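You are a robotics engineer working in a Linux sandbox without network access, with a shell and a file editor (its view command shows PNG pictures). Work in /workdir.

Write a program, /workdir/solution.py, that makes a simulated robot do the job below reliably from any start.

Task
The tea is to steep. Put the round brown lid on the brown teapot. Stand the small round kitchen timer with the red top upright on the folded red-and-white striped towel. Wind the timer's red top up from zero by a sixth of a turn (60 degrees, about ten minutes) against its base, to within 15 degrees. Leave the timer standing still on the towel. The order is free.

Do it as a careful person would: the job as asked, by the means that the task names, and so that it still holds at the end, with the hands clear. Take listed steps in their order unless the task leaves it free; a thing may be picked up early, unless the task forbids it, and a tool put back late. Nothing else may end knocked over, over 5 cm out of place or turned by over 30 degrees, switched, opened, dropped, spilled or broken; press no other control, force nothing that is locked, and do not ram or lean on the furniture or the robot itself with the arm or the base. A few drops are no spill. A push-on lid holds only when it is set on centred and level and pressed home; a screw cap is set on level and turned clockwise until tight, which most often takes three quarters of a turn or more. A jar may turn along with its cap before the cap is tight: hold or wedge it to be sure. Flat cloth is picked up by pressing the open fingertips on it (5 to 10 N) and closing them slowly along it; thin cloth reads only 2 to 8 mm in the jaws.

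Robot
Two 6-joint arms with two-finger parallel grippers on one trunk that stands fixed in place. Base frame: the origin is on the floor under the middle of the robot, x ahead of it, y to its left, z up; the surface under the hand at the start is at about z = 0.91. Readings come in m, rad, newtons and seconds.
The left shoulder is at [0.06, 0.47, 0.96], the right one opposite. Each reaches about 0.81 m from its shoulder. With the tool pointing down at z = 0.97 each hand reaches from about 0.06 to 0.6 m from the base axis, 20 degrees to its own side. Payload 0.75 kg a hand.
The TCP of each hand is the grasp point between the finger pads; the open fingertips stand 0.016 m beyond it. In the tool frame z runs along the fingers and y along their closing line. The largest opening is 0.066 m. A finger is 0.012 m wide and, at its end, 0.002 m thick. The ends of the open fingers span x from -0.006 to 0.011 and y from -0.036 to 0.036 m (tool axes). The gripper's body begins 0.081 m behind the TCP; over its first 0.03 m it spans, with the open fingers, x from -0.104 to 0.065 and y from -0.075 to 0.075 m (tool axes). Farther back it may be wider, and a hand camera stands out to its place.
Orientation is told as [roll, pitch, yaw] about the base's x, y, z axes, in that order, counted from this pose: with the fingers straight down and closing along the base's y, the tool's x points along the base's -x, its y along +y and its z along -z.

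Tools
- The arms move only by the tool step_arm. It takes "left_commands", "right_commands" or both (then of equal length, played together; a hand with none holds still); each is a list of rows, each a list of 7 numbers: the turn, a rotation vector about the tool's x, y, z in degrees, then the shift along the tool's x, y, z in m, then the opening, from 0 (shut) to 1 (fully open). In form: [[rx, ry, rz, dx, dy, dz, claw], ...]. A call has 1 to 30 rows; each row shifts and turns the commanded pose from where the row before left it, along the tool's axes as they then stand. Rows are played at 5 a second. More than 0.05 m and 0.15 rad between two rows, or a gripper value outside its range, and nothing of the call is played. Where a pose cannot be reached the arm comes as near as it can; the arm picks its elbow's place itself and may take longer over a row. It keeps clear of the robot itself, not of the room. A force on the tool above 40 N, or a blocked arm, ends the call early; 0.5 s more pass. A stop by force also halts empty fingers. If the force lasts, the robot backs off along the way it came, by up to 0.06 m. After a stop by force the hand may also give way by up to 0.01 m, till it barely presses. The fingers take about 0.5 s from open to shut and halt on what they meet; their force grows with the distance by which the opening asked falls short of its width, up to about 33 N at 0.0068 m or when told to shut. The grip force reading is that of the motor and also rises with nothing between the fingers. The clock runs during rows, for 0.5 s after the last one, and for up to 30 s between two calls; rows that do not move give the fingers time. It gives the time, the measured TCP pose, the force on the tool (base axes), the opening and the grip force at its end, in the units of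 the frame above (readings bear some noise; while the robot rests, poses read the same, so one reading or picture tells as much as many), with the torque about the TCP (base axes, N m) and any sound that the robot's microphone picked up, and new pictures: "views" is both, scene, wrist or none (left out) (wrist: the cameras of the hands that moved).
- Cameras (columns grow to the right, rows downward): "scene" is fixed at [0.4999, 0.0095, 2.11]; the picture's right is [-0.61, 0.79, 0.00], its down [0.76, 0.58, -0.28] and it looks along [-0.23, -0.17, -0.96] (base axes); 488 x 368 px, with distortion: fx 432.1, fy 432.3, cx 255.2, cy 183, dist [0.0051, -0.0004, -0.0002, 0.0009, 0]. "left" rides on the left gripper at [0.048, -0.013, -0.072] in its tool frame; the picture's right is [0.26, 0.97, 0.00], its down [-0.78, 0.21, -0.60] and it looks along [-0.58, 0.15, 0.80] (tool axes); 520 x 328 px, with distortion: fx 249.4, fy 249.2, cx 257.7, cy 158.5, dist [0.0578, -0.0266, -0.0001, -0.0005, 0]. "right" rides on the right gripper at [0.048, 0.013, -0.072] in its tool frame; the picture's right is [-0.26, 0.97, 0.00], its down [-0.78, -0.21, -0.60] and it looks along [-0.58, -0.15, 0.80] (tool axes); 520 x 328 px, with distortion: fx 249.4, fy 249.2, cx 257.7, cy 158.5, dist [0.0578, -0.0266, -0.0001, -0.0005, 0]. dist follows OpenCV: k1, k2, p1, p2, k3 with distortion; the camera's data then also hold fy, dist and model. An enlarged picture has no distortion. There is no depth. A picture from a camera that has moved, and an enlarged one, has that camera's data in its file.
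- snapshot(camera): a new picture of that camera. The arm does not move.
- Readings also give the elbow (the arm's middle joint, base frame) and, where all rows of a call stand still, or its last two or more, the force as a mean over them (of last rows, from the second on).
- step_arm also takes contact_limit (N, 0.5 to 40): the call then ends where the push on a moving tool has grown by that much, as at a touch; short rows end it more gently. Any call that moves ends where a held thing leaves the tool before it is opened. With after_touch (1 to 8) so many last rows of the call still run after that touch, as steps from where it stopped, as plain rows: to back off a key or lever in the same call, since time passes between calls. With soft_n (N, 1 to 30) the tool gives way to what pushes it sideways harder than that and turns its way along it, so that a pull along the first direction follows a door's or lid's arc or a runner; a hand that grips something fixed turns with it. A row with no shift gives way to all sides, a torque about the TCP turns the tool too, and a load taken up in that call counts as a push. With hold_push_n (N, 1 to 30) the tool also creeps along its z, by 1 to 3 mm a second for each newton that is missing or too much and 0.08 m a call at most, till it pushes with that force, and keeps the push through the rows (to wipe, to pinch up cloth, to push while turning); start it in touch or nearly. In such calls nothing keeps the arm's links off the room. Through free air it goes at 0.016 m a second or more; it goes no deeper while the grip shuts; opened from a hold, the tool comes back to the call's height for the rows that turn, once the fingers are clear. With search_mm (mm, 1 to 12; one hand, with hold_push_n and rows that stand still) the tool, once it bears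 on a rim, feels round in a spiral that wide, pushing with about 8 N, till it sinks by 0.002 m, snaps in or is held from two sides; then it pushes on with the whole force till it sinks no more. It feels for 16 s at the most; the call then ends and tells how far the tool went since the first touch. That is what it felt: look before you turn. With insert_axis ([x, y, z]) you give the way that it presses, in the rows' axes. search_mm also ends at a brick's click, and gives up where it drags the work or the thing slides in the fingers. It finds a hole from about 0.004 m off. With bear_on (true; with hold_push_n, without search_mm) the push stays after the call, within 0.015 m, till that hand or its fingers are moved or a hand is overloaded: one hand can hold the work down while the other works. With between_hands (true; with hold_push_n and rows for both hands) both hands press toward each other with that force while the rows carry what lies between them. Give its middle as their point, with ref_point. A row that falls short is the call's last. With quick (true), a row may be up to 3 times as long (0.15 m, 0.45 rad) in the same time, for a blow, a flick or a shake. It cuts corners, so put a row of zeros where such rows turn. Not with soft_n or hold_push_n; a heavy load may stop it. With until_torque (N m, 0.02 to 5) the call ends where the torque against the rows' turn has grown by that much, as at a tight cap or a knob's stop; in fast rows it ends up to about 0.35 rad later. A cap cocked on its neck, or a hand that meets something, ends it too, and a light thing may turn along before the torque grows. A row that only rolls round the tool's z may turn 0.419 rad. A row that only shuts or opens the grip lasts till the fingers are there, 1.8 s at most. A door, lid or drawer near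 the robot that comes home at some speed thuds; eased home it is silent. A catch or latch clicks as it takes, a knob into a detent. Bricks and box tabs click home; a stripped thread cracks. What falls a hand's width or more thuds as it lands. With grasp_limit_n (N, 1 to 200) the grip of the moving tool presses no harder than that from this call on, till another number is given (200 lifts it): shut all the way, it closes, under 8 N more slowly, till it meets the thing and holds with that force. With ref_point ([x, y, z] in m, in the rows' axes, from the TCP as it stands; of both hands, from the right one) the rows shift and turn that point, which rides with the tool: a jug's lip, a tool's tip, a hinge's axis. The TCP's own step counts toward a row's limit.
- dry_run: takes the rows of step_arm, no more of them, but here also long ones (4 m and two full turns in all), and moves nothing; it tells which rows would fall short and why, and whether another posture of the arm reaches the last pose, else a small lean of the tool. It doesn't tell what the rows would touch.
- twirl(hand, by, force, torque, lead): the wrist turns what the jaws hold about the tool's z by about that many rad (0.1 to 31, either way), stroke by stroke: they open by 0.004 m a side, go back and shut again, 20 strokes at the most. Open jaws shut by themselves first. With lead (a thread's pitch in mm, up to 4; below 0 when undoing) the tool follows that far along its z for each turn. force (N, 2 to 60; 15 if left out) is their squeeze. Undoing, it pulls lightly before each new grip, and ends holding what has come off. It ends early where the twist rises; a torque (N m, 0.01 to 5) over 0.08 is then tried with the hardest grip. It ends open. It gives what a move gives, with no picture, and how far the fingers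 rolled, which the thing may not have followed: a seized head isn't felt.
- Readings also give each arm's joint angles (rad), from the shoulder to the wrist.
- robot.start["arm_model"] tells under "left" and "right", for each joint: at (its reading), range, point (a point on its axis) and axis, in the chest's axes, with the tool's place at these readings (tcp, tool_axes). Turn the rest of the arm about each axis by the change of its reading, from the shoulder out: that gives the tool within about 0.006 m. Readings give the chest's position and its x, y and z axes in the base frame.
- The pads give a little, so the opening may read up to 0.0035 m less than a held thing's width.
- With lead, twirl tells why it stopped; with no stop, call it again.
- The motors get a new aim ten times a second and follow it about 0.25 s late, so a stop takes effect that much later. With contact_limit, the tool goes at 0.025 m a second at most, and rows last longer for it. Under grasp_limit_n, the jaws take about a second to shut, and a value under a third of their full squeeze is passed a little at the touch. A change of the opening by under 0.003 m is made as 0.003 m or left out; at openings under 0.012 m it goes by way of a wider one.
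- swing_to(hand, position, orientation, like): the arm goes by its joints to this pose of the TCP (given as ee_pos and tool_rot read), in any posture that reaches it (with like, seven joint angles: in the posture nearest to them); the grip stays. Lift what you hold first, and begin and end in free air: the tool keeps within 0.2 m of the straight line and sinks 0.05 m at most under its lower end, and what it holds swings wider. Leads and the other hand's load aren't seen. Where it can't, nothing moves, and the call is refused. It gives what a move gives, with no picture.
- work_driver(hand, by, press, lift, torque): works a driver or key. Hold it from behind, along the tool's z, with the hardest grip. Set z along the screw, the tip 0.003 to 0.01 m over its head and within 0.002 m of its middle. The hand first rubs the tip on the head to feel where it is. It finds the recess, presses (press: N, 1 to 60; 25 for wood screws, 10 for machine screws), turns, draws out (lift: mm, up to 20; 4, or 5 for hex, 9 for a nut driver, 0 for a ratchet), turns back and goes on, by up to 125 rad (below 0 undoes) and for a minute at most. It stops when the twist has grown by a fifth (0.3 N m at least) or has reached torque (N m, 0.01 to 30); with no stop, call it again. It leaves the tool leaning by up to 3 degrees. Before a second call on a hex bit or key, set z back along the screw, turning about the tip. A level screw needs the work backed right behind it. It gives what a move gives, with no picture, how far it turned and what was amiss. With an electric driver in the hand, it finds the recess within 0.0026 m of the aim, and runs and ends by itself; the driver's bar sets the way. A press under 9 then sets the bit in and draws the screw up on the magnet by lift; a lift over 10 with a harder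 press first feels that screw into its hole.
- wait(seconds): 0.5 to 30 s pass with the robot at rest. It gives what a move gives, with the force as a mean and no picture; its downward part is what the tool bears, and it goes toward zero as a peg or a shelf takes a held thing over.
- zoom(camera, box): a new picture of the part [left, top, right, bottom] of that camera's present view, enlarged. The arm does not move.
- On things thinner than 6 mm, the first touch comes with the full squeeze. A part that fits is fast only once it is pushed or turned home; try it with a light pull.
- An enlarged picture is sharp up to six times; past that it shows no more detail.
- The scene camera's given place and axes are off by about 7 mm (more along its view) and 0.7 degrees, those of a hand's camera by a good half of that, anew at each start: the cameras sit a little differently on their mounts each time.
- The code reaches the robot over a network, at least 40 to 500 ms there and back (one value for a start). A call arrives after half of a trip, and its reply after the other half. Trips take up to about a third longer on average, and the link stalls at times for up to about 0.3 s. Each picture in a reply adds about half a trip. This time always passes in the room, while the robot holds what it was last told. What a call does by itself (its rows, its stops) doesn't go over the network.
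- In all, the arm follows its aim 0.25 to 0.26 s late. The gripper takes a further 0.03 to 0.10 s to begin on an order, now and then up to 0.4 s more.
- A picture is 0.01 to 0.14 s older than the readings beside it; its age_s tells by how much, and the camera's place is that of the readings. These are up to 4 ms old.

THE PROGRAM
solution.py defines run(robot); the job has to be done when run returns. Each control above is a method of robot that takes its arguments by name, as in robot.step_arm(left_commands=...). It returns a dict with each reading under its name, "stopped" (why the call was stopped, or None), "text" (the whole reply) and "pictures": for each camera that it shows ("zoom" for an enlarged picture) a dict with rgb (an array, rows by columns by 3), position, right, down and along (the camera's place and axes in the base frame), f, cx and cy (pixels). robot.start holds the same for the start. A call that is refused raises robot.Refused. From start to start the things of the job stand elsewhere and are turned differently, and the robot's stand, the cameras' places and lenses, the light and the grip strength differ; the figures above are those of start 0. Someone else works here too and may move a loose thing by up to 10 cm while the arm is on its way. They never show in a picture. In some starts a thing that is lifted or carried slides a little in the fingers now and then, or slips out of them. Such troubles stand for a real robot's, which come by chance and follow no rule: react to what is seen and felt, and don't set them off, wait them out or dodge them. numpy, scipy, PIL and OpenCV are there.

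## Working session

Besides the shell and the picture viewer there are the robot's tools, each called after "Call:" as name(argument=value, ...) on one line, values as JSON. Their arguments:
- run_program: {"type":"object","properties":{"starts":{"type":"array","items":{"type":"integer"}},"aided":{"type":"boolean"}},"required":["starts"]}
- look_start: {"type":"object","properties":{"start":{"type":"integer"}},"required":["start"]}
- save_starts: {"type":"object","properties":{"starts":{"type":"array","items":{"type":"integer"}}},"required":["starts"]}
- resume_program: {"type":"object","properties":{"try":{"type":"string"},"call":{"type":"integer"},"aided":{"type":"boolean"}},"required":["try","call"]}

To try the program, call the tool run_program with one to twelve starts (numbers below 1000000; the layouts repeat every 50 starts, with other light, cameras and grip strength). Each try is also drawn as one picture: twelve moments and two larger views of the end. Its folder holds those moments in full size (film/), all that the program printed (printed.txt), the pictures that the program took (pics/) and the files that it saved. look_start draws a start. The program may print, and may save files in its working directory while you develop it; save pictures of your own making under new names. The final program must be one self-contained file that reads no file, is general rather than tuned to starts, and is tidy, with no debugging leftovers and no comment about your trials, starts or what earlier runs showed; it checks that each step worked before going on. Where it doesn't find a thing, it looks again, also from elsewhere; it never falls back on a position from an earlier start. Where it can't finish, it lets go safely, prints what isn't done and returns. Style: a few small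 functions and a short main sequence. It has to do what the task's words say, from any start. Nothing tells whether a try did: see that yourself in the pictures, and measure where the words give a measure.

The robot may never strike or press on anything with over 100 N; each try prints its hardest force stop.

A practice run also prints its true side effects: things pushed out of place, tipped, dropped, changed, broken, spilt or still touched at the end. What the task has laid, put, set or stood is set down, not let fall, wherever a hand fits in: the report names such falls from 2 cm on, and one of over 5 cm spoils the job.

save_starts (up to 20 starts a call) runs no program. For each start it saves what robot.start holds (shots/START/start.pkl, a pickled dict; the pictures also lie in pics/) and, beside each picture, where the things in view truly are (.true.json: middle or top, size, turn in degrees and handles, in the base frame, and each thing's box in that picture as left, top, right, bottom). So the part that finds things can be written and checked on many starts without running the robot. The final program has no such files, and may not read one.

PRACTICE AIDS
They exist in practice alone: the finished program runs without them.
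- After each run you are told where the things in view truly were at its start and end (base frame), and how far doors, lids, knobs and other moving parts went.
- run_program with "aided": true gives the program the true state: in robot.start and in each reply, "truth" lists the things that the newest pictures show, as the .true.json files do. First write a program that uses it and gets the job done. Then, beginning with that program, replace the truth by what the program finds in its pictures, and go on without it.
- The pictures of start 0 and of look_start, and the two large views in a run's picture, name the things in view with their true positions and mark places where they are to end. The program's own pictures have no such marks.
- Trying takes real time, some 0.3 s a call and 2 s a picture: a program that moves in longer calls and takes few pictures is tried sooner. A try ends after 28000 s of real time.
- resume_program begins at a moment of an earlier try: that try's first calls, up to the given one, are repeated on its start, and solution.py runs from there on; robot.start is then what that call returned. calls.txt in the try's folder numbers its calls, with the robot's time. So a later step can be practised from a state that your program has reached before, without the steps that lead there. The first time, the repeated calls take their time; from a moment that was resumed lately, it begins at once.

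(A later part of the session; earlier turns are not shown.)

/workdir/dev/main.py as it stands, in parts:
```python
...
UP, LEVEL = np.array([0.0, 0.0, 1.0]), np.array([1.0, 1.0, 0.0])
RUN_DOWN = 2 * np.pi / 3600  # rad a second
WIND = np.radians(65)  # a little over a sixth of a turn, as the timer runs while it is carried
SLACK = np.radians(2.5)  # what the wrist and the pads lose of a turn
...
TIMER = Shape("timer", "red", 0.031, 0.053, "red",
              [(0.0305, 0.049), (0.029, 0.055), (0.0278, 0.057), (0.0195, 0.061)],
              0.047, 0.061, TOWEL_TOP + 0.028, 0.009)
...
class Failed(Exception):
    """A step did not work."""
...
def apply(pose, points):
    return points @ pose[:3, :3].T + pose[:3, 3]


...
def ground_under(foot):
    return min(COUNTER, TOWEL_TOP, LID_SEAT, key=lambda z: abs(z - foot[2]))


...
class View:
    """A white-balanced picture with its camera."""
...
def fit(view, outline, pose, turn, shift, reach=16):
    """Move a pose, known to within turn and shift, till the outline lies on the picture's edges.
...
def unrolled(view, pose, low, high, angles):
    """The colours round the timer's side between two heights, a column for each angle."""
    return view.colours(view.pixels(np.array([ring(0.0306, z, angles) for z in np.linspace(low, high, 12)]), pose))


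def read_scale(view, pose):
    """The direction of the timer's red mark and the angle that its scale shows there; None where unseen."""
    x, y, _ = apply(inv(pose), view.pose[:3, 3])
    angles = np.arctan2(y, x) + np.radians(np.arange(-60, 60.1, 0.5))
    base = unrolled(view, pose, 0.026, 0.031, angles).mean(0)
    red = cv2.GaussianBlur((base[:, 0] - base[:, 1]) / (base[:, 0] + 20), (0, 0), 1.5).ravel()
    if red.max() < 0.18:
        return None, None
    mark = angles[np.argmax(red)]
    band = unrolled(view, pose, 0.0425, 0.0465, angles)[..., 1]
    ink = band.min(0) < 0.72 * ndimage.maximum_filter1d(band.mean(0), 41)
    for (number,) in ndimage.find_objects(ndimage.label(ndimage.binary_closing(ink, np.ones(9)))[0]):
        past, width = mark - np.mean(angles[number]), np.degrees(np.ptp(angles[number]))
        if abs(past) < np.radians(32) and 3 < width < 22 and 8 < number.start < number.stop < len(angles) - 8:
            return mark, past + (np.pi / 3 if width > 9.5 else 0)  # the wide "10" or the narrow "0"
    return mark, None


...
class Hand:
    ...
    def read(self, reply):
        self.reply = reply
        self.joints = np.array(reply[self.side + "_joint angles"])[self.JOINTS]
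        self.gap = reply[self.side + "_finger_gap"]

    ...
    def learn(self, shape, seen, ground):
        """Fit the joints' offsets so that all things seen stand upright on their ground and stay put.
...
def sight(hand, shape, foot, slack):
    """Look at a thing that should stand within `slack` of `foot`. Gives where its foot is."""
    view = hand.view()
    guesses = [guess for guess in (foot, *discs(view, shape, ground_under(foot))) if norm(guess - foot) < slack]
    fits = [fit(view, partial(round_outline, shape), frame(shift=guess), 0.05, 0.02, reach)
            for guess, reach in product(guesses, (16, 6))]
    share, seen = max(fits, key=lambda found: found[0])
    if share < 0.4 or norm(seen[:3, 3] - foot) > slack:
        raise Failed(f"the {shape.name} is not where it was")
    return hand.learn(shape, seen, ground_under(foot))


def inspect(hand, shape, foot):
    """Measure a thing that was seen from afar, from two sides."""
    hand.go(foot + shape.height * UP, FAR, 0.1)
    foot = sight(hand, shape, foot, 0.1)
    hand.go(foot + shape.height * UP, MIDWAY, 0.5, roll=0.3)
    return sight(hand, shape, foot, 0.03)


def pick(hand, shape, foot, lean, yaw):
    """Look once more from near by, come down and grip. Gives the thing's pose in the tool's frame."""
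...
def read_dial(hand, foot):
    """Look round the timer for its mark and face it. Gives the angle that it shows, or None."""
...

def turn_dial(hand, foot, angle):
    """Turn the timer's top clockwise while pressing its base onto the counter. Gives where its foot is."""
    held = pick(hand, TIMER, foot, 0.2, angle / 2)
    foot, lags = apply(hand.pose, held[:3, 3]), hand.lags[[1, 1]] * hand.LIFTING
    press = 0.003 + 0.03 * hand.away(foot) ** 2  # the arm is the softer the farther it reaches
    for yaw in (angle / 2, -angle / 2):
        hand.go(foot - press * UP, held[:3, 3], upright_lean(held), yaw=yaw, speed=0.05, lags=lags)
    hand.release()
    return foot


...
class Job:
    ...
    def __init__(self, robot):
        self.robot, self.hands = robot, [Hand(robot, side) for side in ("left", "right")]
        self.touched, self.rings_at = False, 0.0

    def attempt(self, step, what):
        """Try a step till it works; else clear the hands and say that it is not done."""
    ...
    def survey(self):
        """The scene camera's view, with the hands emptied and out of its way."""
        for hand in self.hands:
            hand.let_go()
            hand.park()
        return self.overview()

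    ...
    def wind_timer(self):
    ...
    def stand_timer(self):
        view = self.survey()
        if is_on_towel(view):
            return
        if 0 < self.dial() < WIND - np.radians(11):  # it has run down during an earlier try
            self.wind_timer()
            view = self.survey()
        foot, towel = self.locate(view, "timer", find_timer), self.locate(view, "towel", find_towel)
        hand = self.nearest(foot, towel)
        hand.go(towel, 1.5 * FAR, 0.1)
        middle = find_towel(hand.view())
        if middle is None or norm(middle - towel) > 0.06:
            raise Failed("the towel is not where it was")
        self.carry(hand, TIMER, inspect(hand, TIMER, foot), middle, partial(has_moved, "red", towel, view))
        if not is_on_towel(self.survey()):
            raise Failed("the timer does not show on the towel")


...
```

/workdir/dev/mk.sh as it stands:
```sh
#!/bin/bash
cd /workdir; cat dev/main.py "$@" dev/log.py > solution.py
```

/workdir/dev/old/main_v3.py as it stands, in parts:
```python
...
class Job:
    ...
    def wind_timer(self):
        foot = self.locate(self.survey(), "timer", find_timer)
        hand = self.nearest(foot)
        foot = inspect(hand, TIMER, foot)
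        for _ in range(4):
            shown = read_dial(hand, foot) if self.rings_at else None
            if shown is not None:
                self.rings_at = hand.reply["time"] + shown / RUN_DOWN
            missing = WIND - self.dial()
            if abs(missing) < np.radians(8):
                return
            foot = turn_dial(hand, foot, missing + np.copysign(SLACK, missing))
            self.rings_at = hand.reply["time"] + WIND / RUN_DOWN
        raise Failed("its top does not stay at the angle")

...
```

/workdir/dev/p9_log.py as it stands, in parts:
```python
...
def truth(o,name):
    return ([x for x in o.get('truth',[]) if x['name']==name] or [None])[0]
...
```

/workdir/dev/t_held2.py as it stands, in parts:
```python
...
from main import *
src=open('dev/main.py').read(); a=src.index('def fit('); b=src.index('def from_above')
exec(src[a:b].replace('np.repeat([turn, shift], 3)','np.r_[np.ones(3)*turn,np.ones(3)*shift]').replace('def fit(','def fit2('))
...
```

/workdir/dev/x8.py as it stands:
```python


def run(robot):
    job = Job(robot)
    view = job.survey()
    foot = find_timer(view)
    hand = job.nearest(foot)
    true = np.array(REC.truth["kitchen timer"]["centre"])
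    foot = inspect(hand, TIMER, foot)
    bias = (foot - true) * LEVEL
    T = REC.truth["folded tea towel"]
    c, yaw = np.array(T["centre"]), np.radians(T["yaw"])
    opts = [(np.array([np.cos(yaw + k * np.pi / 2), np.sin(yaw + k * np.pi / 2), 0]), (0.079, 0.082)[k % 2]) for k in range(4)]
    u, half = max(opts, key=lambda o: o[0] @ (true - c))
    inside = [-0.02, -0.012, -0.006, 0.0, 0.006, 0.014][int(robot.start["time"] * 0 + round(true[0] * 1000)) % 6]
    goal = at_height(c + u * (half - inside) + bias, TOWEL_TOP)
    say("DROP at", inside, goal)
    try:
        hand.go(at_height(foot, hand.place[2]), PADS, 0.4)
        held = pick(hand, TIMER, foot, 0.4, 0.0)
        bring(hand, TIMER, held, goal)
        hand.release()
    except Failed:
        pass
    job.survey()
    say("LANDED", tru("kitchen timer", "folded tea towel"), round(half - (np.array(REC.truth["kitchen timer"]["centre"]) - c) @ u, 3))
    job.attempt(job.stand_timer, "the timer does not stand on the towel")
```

View /workdir/dev/m1.png

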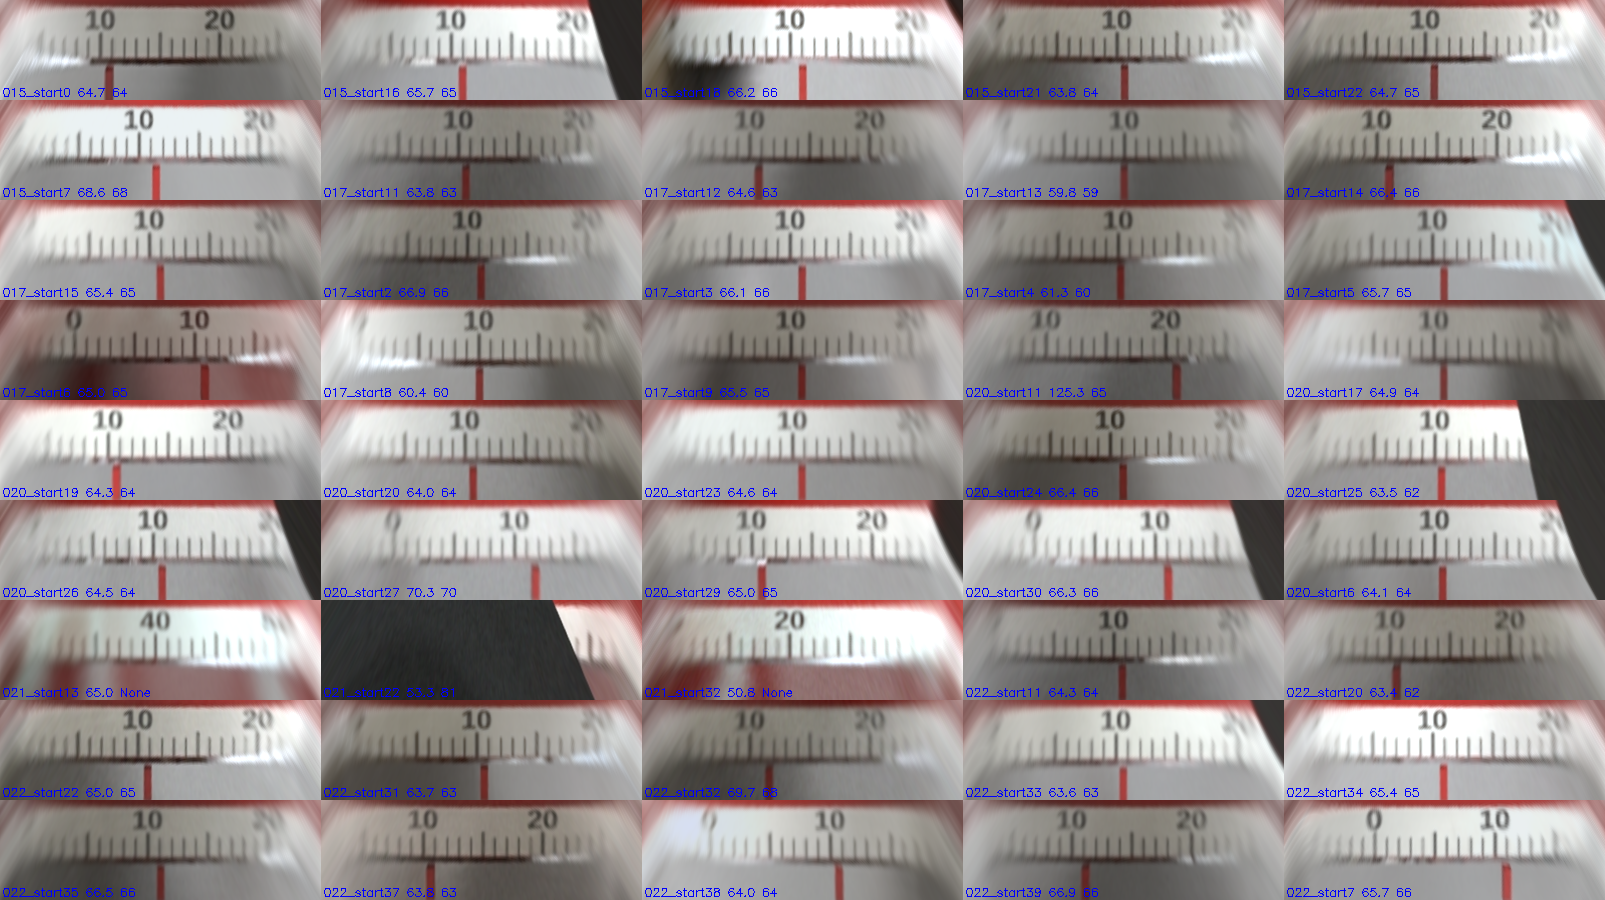

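```bash
cd /workdir && python3 - <<'E'
s=open('dev/main.py').read()
def rep(a,b):
    global s
    assert s.count(a)==1,(s.count(a),a)
    s=s.replace(a,b)
rep('''    if red.max() < 0.18:
        return None, None
''','''    red -= ndimage.grey_opening(red, 17)  # the mark is narrower than the mirrored stripes of the towel
    if red.max() < 0.15:
        return None, None
''')
rep('''    share, seen = max(fits, key=lambda found: found[0])
    if share < 0.4 or norm(seen[:3, 3] - foot) > slack:
        raise Failed(f"the {shape.name} is not where it was")
    return hand.learn(shape, seen, ground_under(foot))
''','''    share, seen = max(fits, key=lambda found: found[0])
    under = apply(seen, shape.grip * UP) - shape.grip * UP
    if share < 0.4 or norm(under - foot) > slack:
        raise Failed(f"the {shape.name} is not where it was")
    if seen[2, 2] < np.cos(0.23):  # it leans on something, which tells nothing about the arm
        return under
    return hand.learn(shape, seen, ground_under(foot))
''')
rep('''        if 0 < self.dial() < WIND - np.radians(11):  # it has run down during an earlier try
            self.wind_timer()
            view = self.survey()
''','''        if self.dial_in_doubt:  # it may have run down or been turned during an earlier try
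            self.wind_timer()
            view = self.survey()
        self.dial_in_doubt = self.turned
''')
s=s.replace('self.touched, self.rings_at = False, 0.0','self.turned, self.dial_in_doubt, self.rings_at = False, False, 0.0').replace('self.touched','self.turned')
open('dev/main.py','w').write(s)
E
cat > dev/t_scale2.py <<'E'
import pickle,sys,numpy as np
sys.path.insert(0,'dev'); from main import *; from t_scale import C
R=[]
for d,out in C.items():
    for i,p,vp,pose,dial,tm in out:
        view=View(p,vp); x, y, _ = apply(inv(pose), view.pose[:3, 3]); side=np.arctan2(y,x)
        share,_=fit(view, partial(round_outline, TIMER), pose, 0.01, 0.01, reach=4)
        if share<0.4: continue
        off=(tm['yaw']-90-np.degrees(side)+180)%360-180
        angles = side + np.radians(np.arange(-60, 60.1, 0.5))
        base = unrolled(view, pose, 0.026, 0.031, angles).mean(0)
        red = cv2.GaussianBlur((base[:, 0] - base[:, 1]) / (base[:, 0] + 20), (0, 0), 1.5).ravel()
        v=[(red-ndimage.grey_opening(red,k)).max() for k in (13,17,23)]
        mark,a=read_scale(view,pose)
        R.append((off,tm['centre'][2]>0.94,red.max(),*v,np.nan if a is None else np.degrees(a)-dial))
R=np.array(R); np.set_printoptions(precision=2,suppress=True,linewidth=200)
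for tw in (0,1):
    for k,n in zip(range(2,6),('raw',13,17,23)):
        h=R[(R[:,1]==tw)&(abs(R[:,0])>70),k]; s=R[(R[:,1]==tw)&(abs(R[:,0])<45),k]
        print('towel' if tw else 'counter',n,len(h),'hidden',np.sort(h)[-5:],len(s),'seen',np.sort(s)[:6])
e=R[abs(R[:,0])<30,6]; print(np.isnan(e).sum(),len(e),np.nanpercentile(e,[0,2,10,50,90,98,100]))
E
python3 dev/t_scale2.py; grep -h " sight " runs/01[5-9]*/out.txt runs/02[02]*/out.txt | wc -l; python3 - <<'E'
import pickle,glob,re,numpy as np
# size of the first calibration step = how far upright things seem to lean before learning
v=[]
for f in glob.glob('/workdir/runs/0[12][0-9]*/out.txt'):
    if '023_' in f: continue
    seen=set()
    for l in open(f):
        m=re.search(r' sight (\w) .*offs \[([^\]]+)\]',l)
        if m and m.group(1) not in seen:
            seen.add(m.group(1)); o=np.array(m.group(2).split(),float)
            if len(o)==6: v.append(np.hypot(o[1]+o[2]+o[4],o[3]))
        if m: last=m
print(np.percentile(v,[50,90,99,100]))
E
```

```text
counter raw 104 hidden [0.04 0.05 0.05 0.05 0.05] 107 seen [0.31 0.36 0.38 0.38 0.39 0.41]
counter 13 104 hidden [0.01 0.01 0.01 0.02 0.02] 107 seen [0.23 0.25 0.27 0.27 0.28 0.28]
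counter 17 104 hidden [0.01 0.01 0.01 0.02 0.02] 107 seen [0.29 0.34 0.34 0.34 0.35 0.35]
counter 23 104 hidden [0.02 0.02 0.02 0.02 0.02] 107 seen [0.31 0.36 0.38 0.38 0.38 0.38]
towel raw 7 hidden [0.42 0.42 0.42 0.44 0.49] 16 seen [0.42 0.44 0.49 0.51 0.52 0.54]
towel 13 7 hidden [0.02 0.04 0.04 0.04 0.04] 16 seen [0.24 0.24 0.26 0.26 0.27 0.27]
towel 17 7 hidden [0.04 0.06 0.07 0.07 0.07] 16 seen [0.28 0.29 0.29 0.29 0.29 0.29]
towel 23 7 hidden [0.05 0.1  0.11 0.12 0.12] 16 seen [0.28 0.29 0.29 0.29 0.29 0.29]
0 94 [-60.05  -1.11  -0.9   -0.5   -0.05   0.06   0.55]
699
[1.84390889 3.56308347 5.57985657 5.7280014 ]
```

```bash
cd /workdir && python3 - <<'E'
s=open('dev/main.py').read()
def rep(a,b):
    global s
    assert s.count(a)==1,(s.count(a),a)
    s=s.replace(a,b)
rep('''def turn_dial(hand, foot, angle):
    """Turn the timer's top clockwise while pressing its base onto the counter. Gives where its foot is."""
    held = pick(hand, TIMER, foot, 0.2, angle / 2)
''','''def turn_dial(hand, held, angle):
    """Turn the timer's top clockwise while pressing its base onto the counter. Gives where its foot is."""
''')
rep('self.turned, self.dial_in_doubt, self.rings_at = False, False, 0.0','self.rings_at, self.dial_in_doubt = 0.0, False')
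rep('''            shown = read_dial(hand, foot) if self.turned else None
''','''            shown = read_dial(hand, foot) if self.rings_at else None
''')
rep('''            self.turned = True
            foot = turn_dial(hand, foot, missing + np.copysign(SLACK, missing))
            self.rings_at = hand.reply["time"] + WIND / RUN_DOWN
''','''            angle = missing + np.copysign(SLACK, missing)
            held = pick(hand, TIMER, foot, 0.2, angle / 2)
            self.rings_at = hand.reply["time"] + WIND / RUN_DOWN
            foot = turn_dial(hand, held, angle)
''')
rep('self.dial_in_doubt = self.turned','self.dial_in_doubt = self.rings_at > 0')
open('dev/main.py','w').write(s)
s=open('dev/x8.py').read()
s=s.replace('''    view = job.survey()
    foot = find''','''    job.attempt(job.wind_timer, "wind")
    job.dial_in_doubt = True
    view = job.survey()
    foot = find''').replace("    true = np.array(REC.truth[\"kitchen timer\"][\"centre\"])\n    foot = inspect(hand, TIMER, foot)\n","    foot = inspect(hand, TIMER, foot)\n    true = np.array(REC.truth[\"kitchen timer\"][\"centre\"])\n")
s=s.replace("[-0.02, -0.012, -0.006, 0.0, 0.006, 0.014]","[-0.025, -0.018, -0.012, -0.004, 0.008, -0.015]")
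open('dev/x8.py','w').write(s)
E
dev/mk.sh dev/x8.py; sed -n '/^def turn_dial/,$p' dev/main.py
```

```text
def turn_dial(hand, held, angle):
    """Turn the timer's top clockwise while pressing its base onto the counter. Gives where its foot is."""
    foot, lags = apply(hand.pose, held[:3, 3]), hand.lags[[1, 1]] * hand.LIFTING
    press = 0.003 + 0.03 * hand.away(foot) ** 2  # the arm is the softer the farther it reaches
    for yaw in (angle / 2, -angle / 2):
        hand.go(foot - press * UP, held[:3, 3], upright_lean(held), yaw=yaw, speed=0.05, lags=lags)
    hand.release()
    return foot


# ---------------------------------------------------------------- the job

class Job:
    """The steps. Each finds its things anew, checks its result and may be tried again."""

    def __init__(self, robot):
        self.robot, self.hands = robot, [Hand(robot, side) for side in ("left", "right")]
        self.rings_at, self.dial_in_doubt = 0.0, False

    def attempt(self, step, what):
        """Try a step till it works; else clear the hands and say that it is not done."""
        for _ in range(12):
            try:
                return step()
            except (Failed, self.robot.Refused) as trouble:
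                why = trouble
        with suppress(Failed, self.robot.Refused):
            self.survey()
        print(f"Not done: {what} ({why}).")

    def overview(self):
        return View(self.robot.snapshot(camera="scene")["pictures"]["scene"])

    def survey(self):
        """The scene camera's view, with the hands emptied and out of its way."""
        for hand in self.hands:
            hand.let_go()
            hand.park()
        return self.overview()

    def locate(self, view, name, find):
        """Find a thing in this view or, failing that, with the hands' cameras."""
        spot = find(view)
        for x, y, hand in product((0.3, 0.5), (0.4, 0.1), self.hands):
            if spot is None:
                hand.go(np.array([x, np.copysign(y, hand.shoulder[1]), COUNTER]), 1.6 * FAR, 0.1)
                spot = find(hand.view())
                hand.park()
        if spot is None:
            raise Failed(f"the {name} is nowhere to be seen")
        return spot

    def nearest(self, *points):
        return min(self.hands, key=lambda hand: max(map(hand.away, points)))

    def carry(self, hand, shape, foot, goal, goal_moved):
        """Take a thing to its goal; where that fails, put it back."""
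        def check_goal():
            if goal_moved(self.overview(), apply(hand.pose, held[:3, 3]) + 0.03 * UP):
                raise Failed(f"the place for the {shape.name} has moved")

        lean = max(hand.lean_for(end + (shape.grip + 0.005) * UP, PADS, 0.4) for end in (foot, goal))
        if lean > 1.2:
            raise Failed("out of reach")
        yaw = np.copysign(0.9 * max(lean - 0.55, 0), -hand.shoulder[1])  # keeps the wrist bent
        hand.go(at_height(foot, hand.place[2]), PADS, 0.4, yaw=yaw)
        held = pick(hand, shape, foot, lean, yaw)
        check_goal()
        try:
            held = bring(hand, shape, held, goal)
            check_goal()
            set_down(hand, shape, held, goal)
            check_goal()
        except Failed:
            if hand.holding:
                set_down(hand, shape, bring(hand, shape, held, foot), foot)
            raise
        hand.release()

    def put_lid(self):
        view = self.survey()
        lid, pot = (self.locate(view, shape.name, partial(find_round, shape)) for shape in (LID, POT))
        hand = self.nearest(lid, pot)
        lid = inspect(hand, LID, lid)
        hand.go(pot + POT.grip * UP, MIDWAY, 0.4)
        foot = sight(hand, POT, pot, 0.05)
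        hand.go(foot + 0.15 * UP, NEAR, 0.55)
        seat = sight(hand, POT, foot, 0.02) + (LID_SEAT - COUNTER) * UP
        self.carry(hand, LID, lid, seat, partial(has_moved, "brown", pot + POT.height * UP, view))
        if not is_covered(self.survey(), pot):
            raise Failed("the teapot is still open")

    def dial(self):
        """What the timer should show by now."""
        return max(self.rings_at - max(hand.reply["time"] for hand in self.hands), 0) * RUN_DOWN

    def wind_timer(self):
        foot = self.locate(self.survey(), "timer", find_timer)
        hand = self.nearest(foot)
        foot = inspect(hand, TIMER, foot)
        for _ in range(4):
            shown = read_dial(hand, foot) if self.rings_at else None
            if shown is not None:
                self.rings_at = hand.reply["time"] + shown / RUN_DOWN
            missing = WIND - self.dial()
            if abs(missing) < np.radians(8):
                return
            angle = missing + np.copysign(SLACK, missing)
            held = pick(hand, TIMER, foot, 0.2, angle / 2)
            self.rings_at = hand.reply["time"] + WIND / RUN_DOWN
            foot = turn_dial(hand, held, angle)
        raise Failed("its top does not stay at the angle")

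    def stand_timer(self):
        view = self.survey()
        if is_on_towel(view):
            return
        if self.dial_in_doubt:  # it may have run down or been turned during an earlier try
            self.wind_timer()
            view = self.survey()
        self.dial_in_doubt = self.rings_at > 0
        foot, towel = self.locate(view, "timer", find_timer), self.locate(view, "towel", find_towel)
        hand = self.nearest(foot, towel)
        hand.go(towel, 1.5 * FAR, 0.1)
        middle = find_towel(hand.view())
        if middle is None or norm(middle - towel) > 0.06:
            raise Failed("the towel is not where it was")
        self.carry(hand, TIMER, inspect(hand, TIMER, foot), middle, partial(has_moved, "red", towel, view))
        if not is_on_towel(self.survey()):
            raise Failed("the timer does not show on the towel")


def run(robot):
    job = Job(robot)
    job.attempt(job.put_lid, "the lid is not on the teapot")
    job.attempt(job.wind_timer, "the timer is not wound by a sixth of a turn")
    job.attempt(job.stand_timer, "the timer does not stand on the towel")
```

Call:
run_program(starts=[54,56,58,55,69,64,73,71,53,60,62,65], aided=true)

```text
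start 54: the program ran to its end; ended at 253 s after 147 calls; force stops 0; side effects: none; picture: runs/024_start54/film.png
truly, at the start (base frame, m): teapot lid middle [0.35, -0.222, 0.93], turned -136.0 degrees; teapot middle [0.62, -0.144, 0.969], turned 90.0 degrees; kitchen timer middle [0.396, 0.323, 0.927], turned -174.0 degrees; folded tea towel middle [0.411, 0.024, 0.918], turned -71.0 degrees; dial middle [0.396, 0.323, 0.958], turned to 0.0 degrees (shut 0.0, open 355.0); measuring jug middle [0.575, 0.335, 0.982], turned -130.0 degrees; cereal bowl middle [0.69, 0.16, 0.944], turned -90.0 degrees
truly, at the end (base frame, m): teapot lid middle [0.35, -0.222, 0.93], turned -136.0 degrees; teapot middle [0.62, -0.144, 0.969], turned 90.0 degrees; kitchen timer middle [0.411, 0.037, 0.944], turned 145.0 degrees; folded tea towel middle [0.411, 0.023, 0.918], turned -71.0 degrees; dial middle [0.411, 0.037, 0.974], turned to 60.4 degrees (shut 0.0, open 355.0); measuring jug middle [0.577, 0.334, 0.982], turned -130.0 degrees
truly, parts that move: dial turns from 0 (shut) to 355 (open) degrees: 0 at the start, 0 to 65.5 on the way, 60.4 at the end; kettle switch turns from 0 (shut) to 14 (open) degrees: 0 at the start, 0 to 0 on the way, 0 at the end; kettle lid turns from 0 (shut) to 82 (open) degrees: -0 at the start, -0 to -0 on the way, -0 at the end

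start 56: the program ran to its end; ended at 107 s after 90 calls; force stops 0; side effects: none; picture: runs/024_start56/film.png
truly, at the start (base frame, m): teapot lid middle [0.455, -0.229, 0.93], turned 80.0 degrees; teapot middle [0.62, -0.094, 0.969], turned 90.0 degrees; kitchen timer middle [0.391, 0.311, 0.927], turned -68.0 degrees; folded tea towel middle [0.376, 0.042, 0.918], turned -164.0 degrees; dial middle [0.391, 0.311, 0.958], turned to 0.0 degrees (shut 0.0, open 355.0); measuring jug middle [0.575, 0.385, 0.982], turned -130.0 degrees; mug middle [0.551, -0.501, 0.772], turned 29.0 degrees
truly, at the end (base frame, m): teapot lid middle [0.455, -0.229, 0.93], turned 80.0 degrees; teapot middle [0.62, -0.094, 0.969], turned 90.0 degrees; kitchen timer middle [0.375, 0.042, 0.944], turned -99.0 degrees; folded tea towel middle [0.376, 0.042, 0.918], turned -164.0 degrees; dial middle [0.375, 0.042, 0.974], turned to 57.5 degrees (shut 0.0, open 355.0); mug middle [0.4, 0.681, 0.965], turned -90.0 degrees; measuring jug middle [0.575, 0.385, 0.982], turned -130.0 degrees
truly, parts that move: dial turns from 0 (shut) to 355 (open) degrees: 0 at the start, 0 to 63.9 on the way, 57.5 at the end; kettle switch turns from 0 (shut) to 14 (open) degrees: 0 at the start, 0 to 0 on the way, 0 at the end

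start 58: the program ran to its end; ended at 286 s after 175 calls; force stops 0; side effects: none; picture: runs/024_start58/film.png
truly, at the start (base frame, m): teapot lid middle [0.46, -0.29, 0.93], turned 13.0 degrees; teapot middle [0.636, -0.194, 0.969], turned 95.0 degrees; kitchen timer middle [0.259, 0.345, 0.927], turned 91.0 degrees; folded tea towel middle [0.414, 0.055, 0.918], turned -116.0 degrees; dial middle [0.259, 0.345, 0.958], turned to 0.0 degrees (shut 0.0, open 355.0); measuring jug middle [0.575, 0.335, 0.982], turned -130.0 degrees
truly, at the end (base frame, m): teapot lid middle [0.46, -0.29, 0.93], turned 13.0 degrees; teapot middle [0.636, -0.194, 0.969], turned 95.0 degrees; kitchen timer middle [0.409, 0.055, 0.944], turned 41.0 degrees; folded tea towel middle [0.414, 0.052, 0.918], turned -118.0 degrees; dial middle [0.409, 0.055, 0.974], turned to 35.1 degrees (shut 0.0, open 355.0); mug middle [0.4, 0.631, 0.965], turned -90.0 degrees; measuring jug middle [0.575, 0.335, 0.982], turned -130.0 degrees
truly, parts that move: dial turns from 0 (shut) to 355 (open) degrees: 0 at the start, 0 to 67.3 on the way, 35.1 at the end; kettle switch turns from 0 (shut) to 14 (open) degrees: 0 at the start, 0 to 0 on the way, 0 at the end

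start 55: the program ran to its end; ended at 205 s after 149 calls; force stops 0; side effects: none; picture: runs/024_start55/film.png
truly, at the start (base frame, m): teapot lid middle [0.384, -0.305, 0.93], turned 80.0 degrees; teapot middle [0.62, -0.194, 0.969], turned 90.0 degrees; kitchen timer middle [0.308, 0.247, 0.927], turned -81.0 degrees; folded tea towel middle [0.363, -0.005, 0.918], turned -110.0 degrees; dial middle [0.308, 0.247, 0.958], turned to 0.0 degrees (shut 0.0, open 355.0); measuring jug middle [0.575, 0.285, 0.982], turned -130.0 degrees
truly, at the end (base frame, m): teapot lid middle [0.384, -0.305, 0.93], turned 80.0 degrees; teapot middle [0.62, -0.194, 0.969], turned 90.0 degrees; kitchen timer middle [0.359, -0.005, 0.944], turned -98.0 degrees; folded tea towel middle [0.363, -0.009, 0.918], turned -110.0 degrees; dial middle [0.359, -0.005, 0.974], turned to 63.5 degrees (shut 0.0, open 355.0); mug middle [0.4, 0.581, 0.965], turned -90.0 degrees; measuring jug middle [0.575, 0.285, 0.982], turned -130.0 degrees; kitchen scale tare button middle [0.529, 0.75, 0.929], slid to -0.0 (shut 0.0, open 0.002)
truly, parts that move: dial turns from 0 (shut) to 355 (open) degrees: 0 at the start, 0 to 68.1 on the way, 63.5 at the end; kitchen scale tare button slides from 0 (shut) to 2 (open) mm: -0 at the start, -0 to -0 on the way, -0 at the end; kettle switch turns from 0 (shut) to 14 (open) degrees: 0 at the start, 0 to 0 on the way, 0 at the end; wide unit top drawer slides from 0 (shut) to 420 (open) mm: 0 at the start, 0 to 0 on the way, 0 at the end; kettle lid turns from 0 (shut) to 82 (open) degrees: -0 at the start, -0 to -0 on the way, -0 at the end; spray bottle trigger turns from 0 (shut) to 20 (open) degrees: -0 at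 the start, -0 to -0 on the way, -0 at the end

start 69: the program ran to its end; ended at 165 s after 126 calls; force stops 0; side effects: none; picture: runs/024_start69/film.png
truly, at the start (base frame, m): teapot lid middle [0.43, -0.292, 0.93], turned -60.0 degrees; teapot middle [0.596, -0.14, 0.969], turned -2.0 degrees; kitchen timer middle [0.386, 0.339, 0.927], turned -35.0 degrees; folded tea towel middle [0.356, 0.052, 0.918], turned -73.0 degrees; dial middle [0.386, 0.339, 0.958], turned to 0.0 degrees (shut 0.0, open 355.0); measuring jug middle [0.575, 0.335, 0.982], turned -130.0 degrees
truly, at the end (base frame, m): teapot lid middle [0.43, -0.292, 0.93], turned -60.0 degrees; teapot middle [0.596, -0.14, 0.969], turned -2.0 degrees; kitchen timer middle [0.351, 0.063, 0.944], turned -86.0 degrees; folded tea towel middle [0.355, 0.046, 0.918], turned -71.0 degrees; dial middle [0.351, 0.063, 0.974], turned to 55.3 degrees (shut 0.0, open 355.0); measuring jug middle [0.575, 0.335, 0.982], turned -130.0 degrees
truly, parts that move: dial turns from 0 (shut) to 355 (open) degrees: 0 at the start, 0 to 64.5 on the way, 55.3 at the end; kettle switch turns from 0 (shut) to 14 (open) degrees: 0 at the start, 0 to 0 on the way, 0 at the end

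start 64: the program ran to its end; ended at 129 s after 95 calls; force stops 0; side effects: none; picture: runs/024_start64/film.png
truly, at the start (base frame, m): teapot lid middle [0.419, -0.302, 0.93], turned -126.0 degrees; teapot middle [0.62, -0.144, 0.969], turned 90.0 degrees; kitchen timer middle [0.351, 0.326, 0.927], turned -145.0 degrees; folded tea towel middle [0.393, 0.04, 0.918], turned -134.0 degrees; dial middle [0.351, 0.326, 0.958], turned to 0.0 degrees (shut 0.0, open 355.0); measuring jug middle [0.575, 0.335, 0.982], turned -130.0 degrees; cereal bowl middle [0.69, 0.16, 0.944], turned -90.0 degrees
truly, at the end (base frame, m): teapot lid middle [0.419, -0.302, 0.93], turned -126.0 degrees; teapot middle [0.62, -0.144, 0.969], turned 90.0 degrees; kitchen timer middle [0.382, 0.052, 0.944], turned -179.0 degrees; folded tea towel middle [0.395, 0.037, 0.918], turned -133.0 degrees; dial middle [0.382, 0.052, 0.974], turned to 55.1 degrees (shut 0.0, open 355.0); measuring jug middle [0.575, 0.335, 0.982], turned -130.0 degrees
truly, parts that move: dial turns from 0 (shut) to 355 (open) degrees: 0 at the start, 0 to 66.4 on the way, 55.1 at the end; kettle switch turns from 0 (shut) to 14 (open) degrees: 0 at the start, 0 to 0 on the way, 0 at the end

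start 73: the program ran to its end; ended at 138 s after 106 calls; force stops 0; side effects: none; picture: runs/024_start73/film.png
truly, at the start (base frame, m): teapot lid middle [0.436, -0.261, 0.93], turned 131.0 degrees; teapot middle [0.62, -0.194, 0.969], turned 90.0 degrees; kitchen timer middle [0.309, 0.301, 0.927], turned 13.0 degrees; folded tea towel middle [0.417, -0.06, 0.918], turned -27.0 degrees; dial middle [0.309, 0.301, 0.958], turned to 0.0 degrees (shut 0.0, open 355.0); measuring jug middle [0.575, 0.285, 0.982], turned -130.0 degrees
truly, at the end (base frame, m): teapot lid middle [0.436, -0.261, 0.93], turned 131.0 degrees; teapot middle [0.62, -0.194, 0.969], turned 90.0 degrees; kitchen timer middle [0.405, -0.056, 0.944], turned -20.0 degrees; folded tea towel middle [0.412, -0.07, 0.918], turned -27.0 degrees; dial middle [0.405, -0.056, 0.974], turned to 57.4 degrees (shut 0.0, open 355.0); mug middle [0.4, 0.581, 0.965], turned -90.0 degrees; measuring jug middle [0.575, 0.285, 0.982], turned -130.0 degrees
truly, parts that move: dial turns from 0 (shut) to 355 (open) degrees: 0 at the start, 0 to 64 on the way, 57.4 at the end; kettle switch turns from 0 (shut) to 14 (open) degrees: 0 at the start, 0 to 0 on the way, 0 at the end; spray bottle trigger turns from 0 (shut) to 20 (open) degrees: -0 at the start, -0 to -0 on the way, -0 at the end

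start 71: the program ran to its end; ended at 277 s after 194 calls; force stops 0; side effects: none; picture: runs/024_start71/film.png
truly, at the start (base frame, m): teapot lid middle [0.346, -0.34, 0.93], turned 133.0 degrees; teapot middle [0.62, -0.244, 0.969], turned 90.0 degrees; kitchen timer middle [0.364, 0.247, 0.927], turned -124.0 degrees; folded tea towel middle [0.402, -0.068, 0.918], turned 155.0 degrees; dial middle [0.364, 0.247, 0.958], turned to 0.0 degrees (shut 0.0, open 355.0); measuring jug middle [0.575, 0.235, 0.982], turned -130.0 degrees
truly, at the end (base frame, m): teapot lid middle [0.346, -0.34, 0.93], turned 133.0 degrees; teapot middle [0.62, -0.244, 0.969], turned 90.0 degrees; kitchen timer middle [0.403, -0.073, 0.944], turned -148.0 degrees; folded tea towel middle [0.405, -0.069, 0.918], turned 155.0 degrees; dial middle [0.403, -0.073, 0.974], turned to 64.7 degrees (shut 0.0, open 355.0); mug middle [0.4, 0.531, 0.965], turned -90.0 degrees
truly, parts that move: dial turns from 0 (shut) to 355 (open) degrees: 0 at the start, 0 to 69.1 on the way, 64.7 at the end; kettle switch turns from 0 (shut) to 14 (open) degrees: 0 at the start, 0 to 0 on the way, 0 at the end; wide unit top drawer slides from 0 (shut) to 420 (open) mm: 0 at the start, 0 to 0 on the way, 0 at the end

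start 53: the program ran to its end; ended at 140 s after 109 calls; force stops 0; side effects: none; picture: runs/024_start53/film.png
truly, at the start (base frame, m): teapot lid middle [0.397, -0.11, 0.93], turned -63.0 degrees; teapot middle [0.62, -0.16, 0.969], turned -109.0 degrees; kitchen timer middle [0.413, 0.343, 0.927], turned -75.0 degrees; folded tea towel middle [0.441, 0.101, 0.918], turned -83.0 degrees; dial middle [0.413, 0.343, 0.958], turned to 0.0 degrees (shut 0.0, open 355.0); measuring jug middle [0.575, 0.335, 0.982], turned -130.0 degrees
truly, at the end (base frame, m): teapot lid middle [0.397, -0.11, 0.93], turned -63.0 degrees; teapot middle [0.62, -0.16, 0.969], turned -109.0 degrees; kitchen timer middle [0.439, 0.097, 0.944], turned -106.0 degrees; folded tea towel middle [0.442, 0.094, 0.918], turned -83.0 degrees; dial middle [0.439, 0.097, 0.974], turned to 65.3 degrees (shut 0.0, open 355.0); mug middle [0.4, 0.631, 0.965], turned -90.0 degrees; measuring jug middle [0.575, 0.335, 0.982], turned -130.0 degrees
truly, parts that move: dial turns from 0 (shut) to 355 (open) degrees: 0 at the start, 0 to 67.4 on the way, 65.3 at the end; kettle switch turns from 0 (shut) to 14 (open) degrees: 0 at the start, 0 to 0 on the way, 0 at the end; kettle lid turns from 0 (shut) to 82 (open) degrees: -0 at the start, -0 to -0 on the way, -0 at the end

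start 60: the program ran to its end; ended at 239 s after 177 calls; force stops 0; side effects: none; picture: runs/024_start60/film.png
truly, at the start (base frame, m): teapot lid middle [0.515, -0.217, 0.93], turned -9.0 degrees; teapot middle [0.696, -0.106, 0.969], turned -89.0 degrees; kitchen timer middle [0.349, 0.198, 0.927], turned -174.0 degrees; folded tea towel middle [0.502, 0.007, 0.918], turned -9.0 degrees; dial middle [0.349, 0.198, 0.958], turned to 0.0 degrees (shut 0.0, open 355.0); measuring jug middle [0.675, 0.335, 0.982], turned -130.0 degrees
truly, at the end (base frame, m): teapot lid middle [0.515, -0.217, 0.93], turned -9.0 degrees; teapot middle [0.696, -0.106, 0.969], turned -89.0 degrees; kitchen timer middle [0.496, 0.015, 0.944], turned -167.0 degrees; folded tea towel middle [0.524, -0.001, 0.918], turned -2.0 degrees; dial middle [0.496, 0.015, 0.974], turned to 134.1 degrees (shut 0.0, open 355.0); mug middle [0.5, 0.631, 0.965], turned -90.0 degrees
truly, parts that move: dial turns from 0 (shut) to 355 (open) degrees: 0 at the start, 0 to 139.2 on the way, 134.1 at the end; wide unit top drawer slides from 0 (shut) to 420 (open) mm: 0 at the start, 0 to 0 on the way, 0 at the end

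start 62: the program ran to its end; ended at 159 s after 117 calls; force stops 0; side effects: none; picture: runs/024_start62/film.png
truly, at the start (base frame, m): teapot lid middle [0.445, -0.224, 0.93], turned -165.0 degrees; teapot middle [0.612, -0.125, 0.969], turned 80.0 degrees; kitchen timer middle [0.323, 0.299, 0.927], turned 118.0 degrees; folded tea towel middle [0.387, 0.046, 0.918], turned -19.0 degrees; dial middle [0.323, 0.299, 0.958], turned to 0.0 degrees (shut 0.0, open 355.0); measuring jug middle [0.575, 0.335, 0.982], turned -130.0 degrees
truly, at the end (base frame, m): teapot lid middle [0.445, -0.224, 0.93], turned -165.0 degrees; teapot middle [0.612, -0.125, 0.969], turned 80.0 degrees; kitchen timer middle [0.378, 0.046, 0.944], turned 101.0 degrees; folded tea towel middle [0.387, 0.046, 0.918], turned -20.0 degrees; dial middle [0.378, 0.046, 0.974], turned to 56.2 degrees (shut 0.0, open 355.0); measuring jug middle [0.575, 0.335, 0.982], turned -130.0 degrees
truly, parts that move: dial turns from 0 (shut) to 355 (open) degrees: 0 at the start, 0 to 66.6 on the way, 56.2 at the end; kettle switch turns from 0 (shut) to 14 (open) degrees: 0 at the start, 0 to 0 on the way, 0 at the end; kettle lid turns from 0 (shut) to 82 (open) degrees: -0 at the start, -0 to -0 on the way, -0 at the end; spray bottle trigger turns from 0 (shut) to 20 (open) degrees: -0 at the start, -0 to -0 on the way, -0 at the end

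start 65: the program ran to its end; ended at 118 s after 94 calls; force stops 0; side effects: none; picture: runs/024_start65/film.png
truly, at the start (base frame, m): teapot lid middle [0.482, -0.204, 0.93], turned -170.0 degrees; teapot middle [0.635, -0.13, 0.969], turned -85.0 degrees; kitchen timer middle [0.381, 0.218, 0.927], turned 25.0 degrees; folded tea towel middle [0.414, -0.002, 0.918], turned -15.0 degrees; dial middle [0.381, 0.218, 0.958], turned to 0.0 degrees (shut 0.0, open 355.0); measuring jug middle [0.575, 0.335, 0.982], turned -130.0 degrees
truly, at the end (base frame, m): teapot lid middle [0.482, -0.204, 0.93], turned -170.0 degrees; teapot middle [0.635, -0.13, 0.969], turned -85.0 degrees; kitchen timer middle [0.411, 0.003, 0.944], turned 6.0 degrees; folded tea towel middle [0.414, -0.002, 0.918], turned -15.0 degrees; dial middle [0.411, 0.003, 0.974], turned to 54.8 degrees (shut 0.0, open 355.0); mug middle [0.4, 0.631, 0.965], turned -90.0 degrees; measuring jug middle [0.575, 0.335, 0.982], turned -130.0 degrees
truly, parts that move: dial turns from 0 (shut) to 355 (open) degrees: 0 at the start, 0 to 63.9 on the way, 54.8 at the end; kettle switch turns from 0 (shut) to 14 (open) degrees: 0 at the start, 0 to 0 on the way, 0 at the end
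```

```bash
cd /workdir && for s in 58 60 54; do echo "== $s"; sed -n '/DROP/,$p' runs/024_start$s/out.txt | grep -vE "^ *[0-9]+ +[0-9.]+ +(go|hover|sink) |has_moved|located towel| towel \[" | sed 's/folded tea towel.*//; s/ lag \[[^]]*\] q \[[^]]*\]//; s/np.float64//g; s/raw \[[^]]*\]//; s/kitchen timer//' | cut -c1-190; done
```

```text
== 58
 50  82.0 DROP at -0.018 [0.4547 0.1409 0.927 ]
 53  86.1 sight l timer [1.]  -> [0.3525 0.3253 0.9107] [ 0.2 -0. ] offs [-0.  -0.6  0.8  1.2 -1.   3.9] :[0.355, 0.327, 0.927] yaw85.0 tilt0 dial:64.1
 58  93.4   grip l [0.353 0.326 0.965 0.400 0.000 0.000] miss [1.0 -0.7 0.2] [-0.2 -0.1 -0.2] F [1 0 6] gap 0.0605
 61  98.8 held timer share 0.8 0.8 change [ 0.3  0.  -0. ] [-0.4 -0.1 -0.4] foot [21.7  0.1 48.9]
 66 106.4 LANDED :[0.459, 0.141, 0.936] yaw76.0 tilt20 
 67 106.4 on_towel False :[0.459, 0.141, 0.936] yaw76.0 tilt20 dial:60.9 
 68 106.4 located timer [0.4545 0.185  0.91  ]
 84 138.6 located timer [0.4556 0.1858 0.91  ]
 98 161.6 FAILED the timer is not in the fingers
104 170.2 on_towel False :[0.466, 0.141, 0.935] yaw68.0 tilt18 dial:42.4 
105 170.2 located timer [0.4614 0.1822 0.91  ]
131 216.5   grip l [0.470 0.145 0.973 0.200 0.000 0.126] miss [0.3 1.2 -1.4] [-0.2 -0.1 0.2] F [11 -12 13] gap 0.0634
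138 225.7 scale [None, None] share 0.7125 :[0.467, 0.152, 0.927] yaw56.0 tilt0 dial:39.7
141 231.5 scale [None, None] share 0.7875 :[0.467, 0.152, 0.927] yaw56.0 tilt0 dial:39.1
147 244.6 located timer [0.46   0.1719 0.91  ]
151 252.8 sight l timer [0.78]  -> [0.4602 0.1515 0.9223] [ 5.5 -0.3] offs [-0.1 -0.4  0.7  1.2 -1.1  3.9] :[0.467, 0.152, 0.927] yaw56.0 tilt0 dial:37.0
153 256.0 sight l timer [0.9]  -> [0.4654 0.1515 0.9131] [ 0.4 -0.1] offs [-0.1 -0.5  0.8  1.1 -1.2  4. ] :[0.467, 0.152, 0.927] yaw56.0 tilt0 dial:36.7
156 260.2 sight l timer [0.99]  -> [0.4667 0.1503 0.9112] [ 0.3 -0.1] offs [-0.1 -0.2  0.6  1.1 -1.4  4. ] :[0.467, 0.152, 0.927] yaw56.0 tilt0 dial:36.3
161 267.7   grip l [0.467 0.151 0.966 0.400 0.000 -0.000] miss [-0.0 -0.0 -0.0] [0.3 0.0 -0.1] F [-1 1 6] gap 0.0608
165 272.8 held timer share 0.8 0.85 change [0. 0. 0.] [0.1 0.2 0. ] foot [21.4  0.2 50.5]
169 277.5 SAT timer 0.3 at [0.408  0.0546 0.927 ]
175 285.6 on_towel True :[0.409, 0.055, 0.944] yaw41.0 tilt0 dial:35.1 
175 285.6 END :[0.409, 0.055, 0.944] yaw41.0 tilt0 dial:35.1 
== 60
 34  46.8 DROP at -0.004 [0.4127 0.0153 0.927 ]
 37  50.4 sight l timer [1.]  -> [0.3431 0.1916 0.9103] [ 0.3 -0.1] offs [-0.  -0.4  0.9  1.7  0.1 -0. ] :[0.351, 0.196, 0.927] yaw-173.0 tilt0 dial:67.0
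 43  57.8   grip l [0.343 0.191 0.966 0.400 0.000 0.000] miss [0.5 -0.1 -1.0] [0.3 -0.1 0.2] F [-4 2 3] gap 0.061
 46  62.4 held timer share 0.7125 0.7125 change [0.1 0.1 0. ] [-0.1 -0.4  0.5] foot [22.3  0.2 50.2]
 51  69.5 LANDED :[0.415, 0.015, 0.938] yaw169.0 tilt26 
 52  69.5 on_towel False :[0.415, 0.015, 0.938] yaw169.0 tilt26 dial:64.7 
 53  69.5 located timer [0.4004 0.019  0.91  ]
 63  84.8 located timer [0.4003 0.0191 0.91  ]
 78 106.8 STOPPED step_arm stopped in row 3 (left hand): the held thing left the tool; the commanded pose is now the measured one
 78 106.8 FAILED stopped in row 3 (left hand): the held thing left the tool; the commanded pose is now the measured one
 83 114.3 on_towel False :[0.427, -0.023, 0.938] yaw-156.0 tilt26 dial:138.3 
 84 114.3 located timer [ 0.4138 -0.0223  0.91  ]
 94 129.4 located timer [ 0.4139 -0.0224  0.91  ]
108 150.4 FAILED the timer is not in the fingers
114 159.5 on_towel False :[0.426, -0.029, 0.937] yaw-155.0 tilt23 dial:134.5 
115 159.5 located timer [ 0.4138 -0.0281  0.91  ]
135 185.7   grip r [0.409 -0.021 0.976 0.200 0.000 0.115] miss [0.0 0.2 0.0] [-0.3 -0.3 0.2] F [1 1 14] gap 0.0624
142 194.1 scale [None, None] share 0.7 :[0.413, -0.022, 0.927] yaw-160.0 tilt0 dial:138.4
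145 197.8 located timer [ 0.4172 -0.0251  0.91  ]
149 205.4 sight r timer [0.7]  -> [ 0.4141 -0.0197  0.9101] [ 0.1 -0. ] offs [ 0.   0.3  0.2 -2.2  0.  -0.3] :[0.413, -0.022, 0.927] yaw-160.0 tilt0 dial:137.3
151 208.4 sight r timer [0.68]  -> [ 0.4156 -0.0243  0.9111] [0.2 0.1] offs [ 0.   0.3  0.2 -2.6  0.3  0.4] :[0.413, -0.022, 0.927] yaw-160.0 tilt0 dial:137.0
154 212.3 sight r timer [0.86]  -> [ 0.4149 -0.0266  0.9101] [0.1 0.6] offs [ 0.   0.3  0.1 -2.6  0.3  0.9] :[0.413, -0.022, 0.927] yaw-160.0 tilt0 dial:136.6
161 220.5   grip r [0.415 -0.027 0.966 0.580 0.000 0.027] miss [-0.2 0.1 -0.6] [0.0 -0.5 -0.0] F [2 -0 6] gap 0.0605
165 224.7 held timer share 0.775 0.75 change [-0.1  0.2 -0. ] [ 0.6 -0.7  0.6] foot [31.1  0.1 47.1]
171 230.8 SAT timer -1.6 at [0.5015 0.0083 0.927 ]
177 238.4 on_towel True :[0.496, 0.015, 0.944] yaw-167.0 tilt0 dial:134.1 
177 238.4 END :[0.496, 0.015, 0.944] yaw-167.0 tilt0 dial:134.1 
== 54
 56  97.9 DROP at -0.012 [0.3718 0.1102 0.927 ]
 59 102.4 sight l timer [1.]  -> [0.46   0.3221 0.9106] [ 0.4 -0.1] offs [-0.  -0.1  0.4  0.5  1.7  4. ] :[0.47, 0.323, 0.927] yaw-179.0 tilt0 dial:59.1
 64 110.4   grip l [0.460 0.322 0.964 0.400 0.000 0.000] miss [0.4 0.3 0.2] [-0.0 0.2 -0.2] F [-6 3 2] gap 0.0608
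 67 116.1 held timer share 0.7625 0.7625 change [0.2 0.2 0. ] [0.2 0.3 0.4] foot [21.3  0.1 49.9]
 72 124.0 LANDED :[0.379, 0.115, 0.936] yaw154.0 tilt20 
 73 124.0 on_towel False :[0.379, 0.115, 0.936] yaw154.0 tilt20 dial:56.8 
 74 124.0 located timer [0.3816 0.1314 0.91  ]
 76 130.5 sight l timer [0.57]  -> [0.3668 0.1244 0.9182] [-7.5  9.3] offs [0.  0.  0.3 0.5 1.7 4. ] :[0.379, 0.116, 0.936] yaw154.0 tilt20 dial:56.2
 98 173.0   grip l [0.367 0.125 0.972 0.200 0.000 0.125] miss [-0.1 -0.0 -1.1] [-0.2 0.3 -0.2] F [5 -4 10] gap 0.0625
118 208.5 located timer [0.3798 0.134  0.91  ]
122 216.8 sight l timer [0.62]  -> [0.3653 0.127  0.9173] [-6.6  8.9] offs [0.1 0.2 0.1 0.5 1.8 4. ] :[0.377, 0.119, 0.935] yaw155.0 tilt18 dial:61.4
132 232.1   grip l [0.363 0.128 0.971 0.400 0.000 -0.000] miss [0.0 0.0 0.0] [0.3 0.1 0.1] F [-2 3 6] gap 0.0619
136 237.4 held timer share 0.1875 0.7 change [-16.2  -4.9  -1.3] [-12.   -6.6   3.7] foot [ 8.6 -5.4 53.8]
141 243.5 SAT timer 5.0 at [0.3981 0.0351 0.927 ]
147 252.4 on_towel True :[0.411, 0.037, 0.944] yaw145.0 tilt0 dial:60.4 
147 252.4 END :[0.411, 0.037, 0.944] yaw145.0 tilt0 dial:60.4 
```

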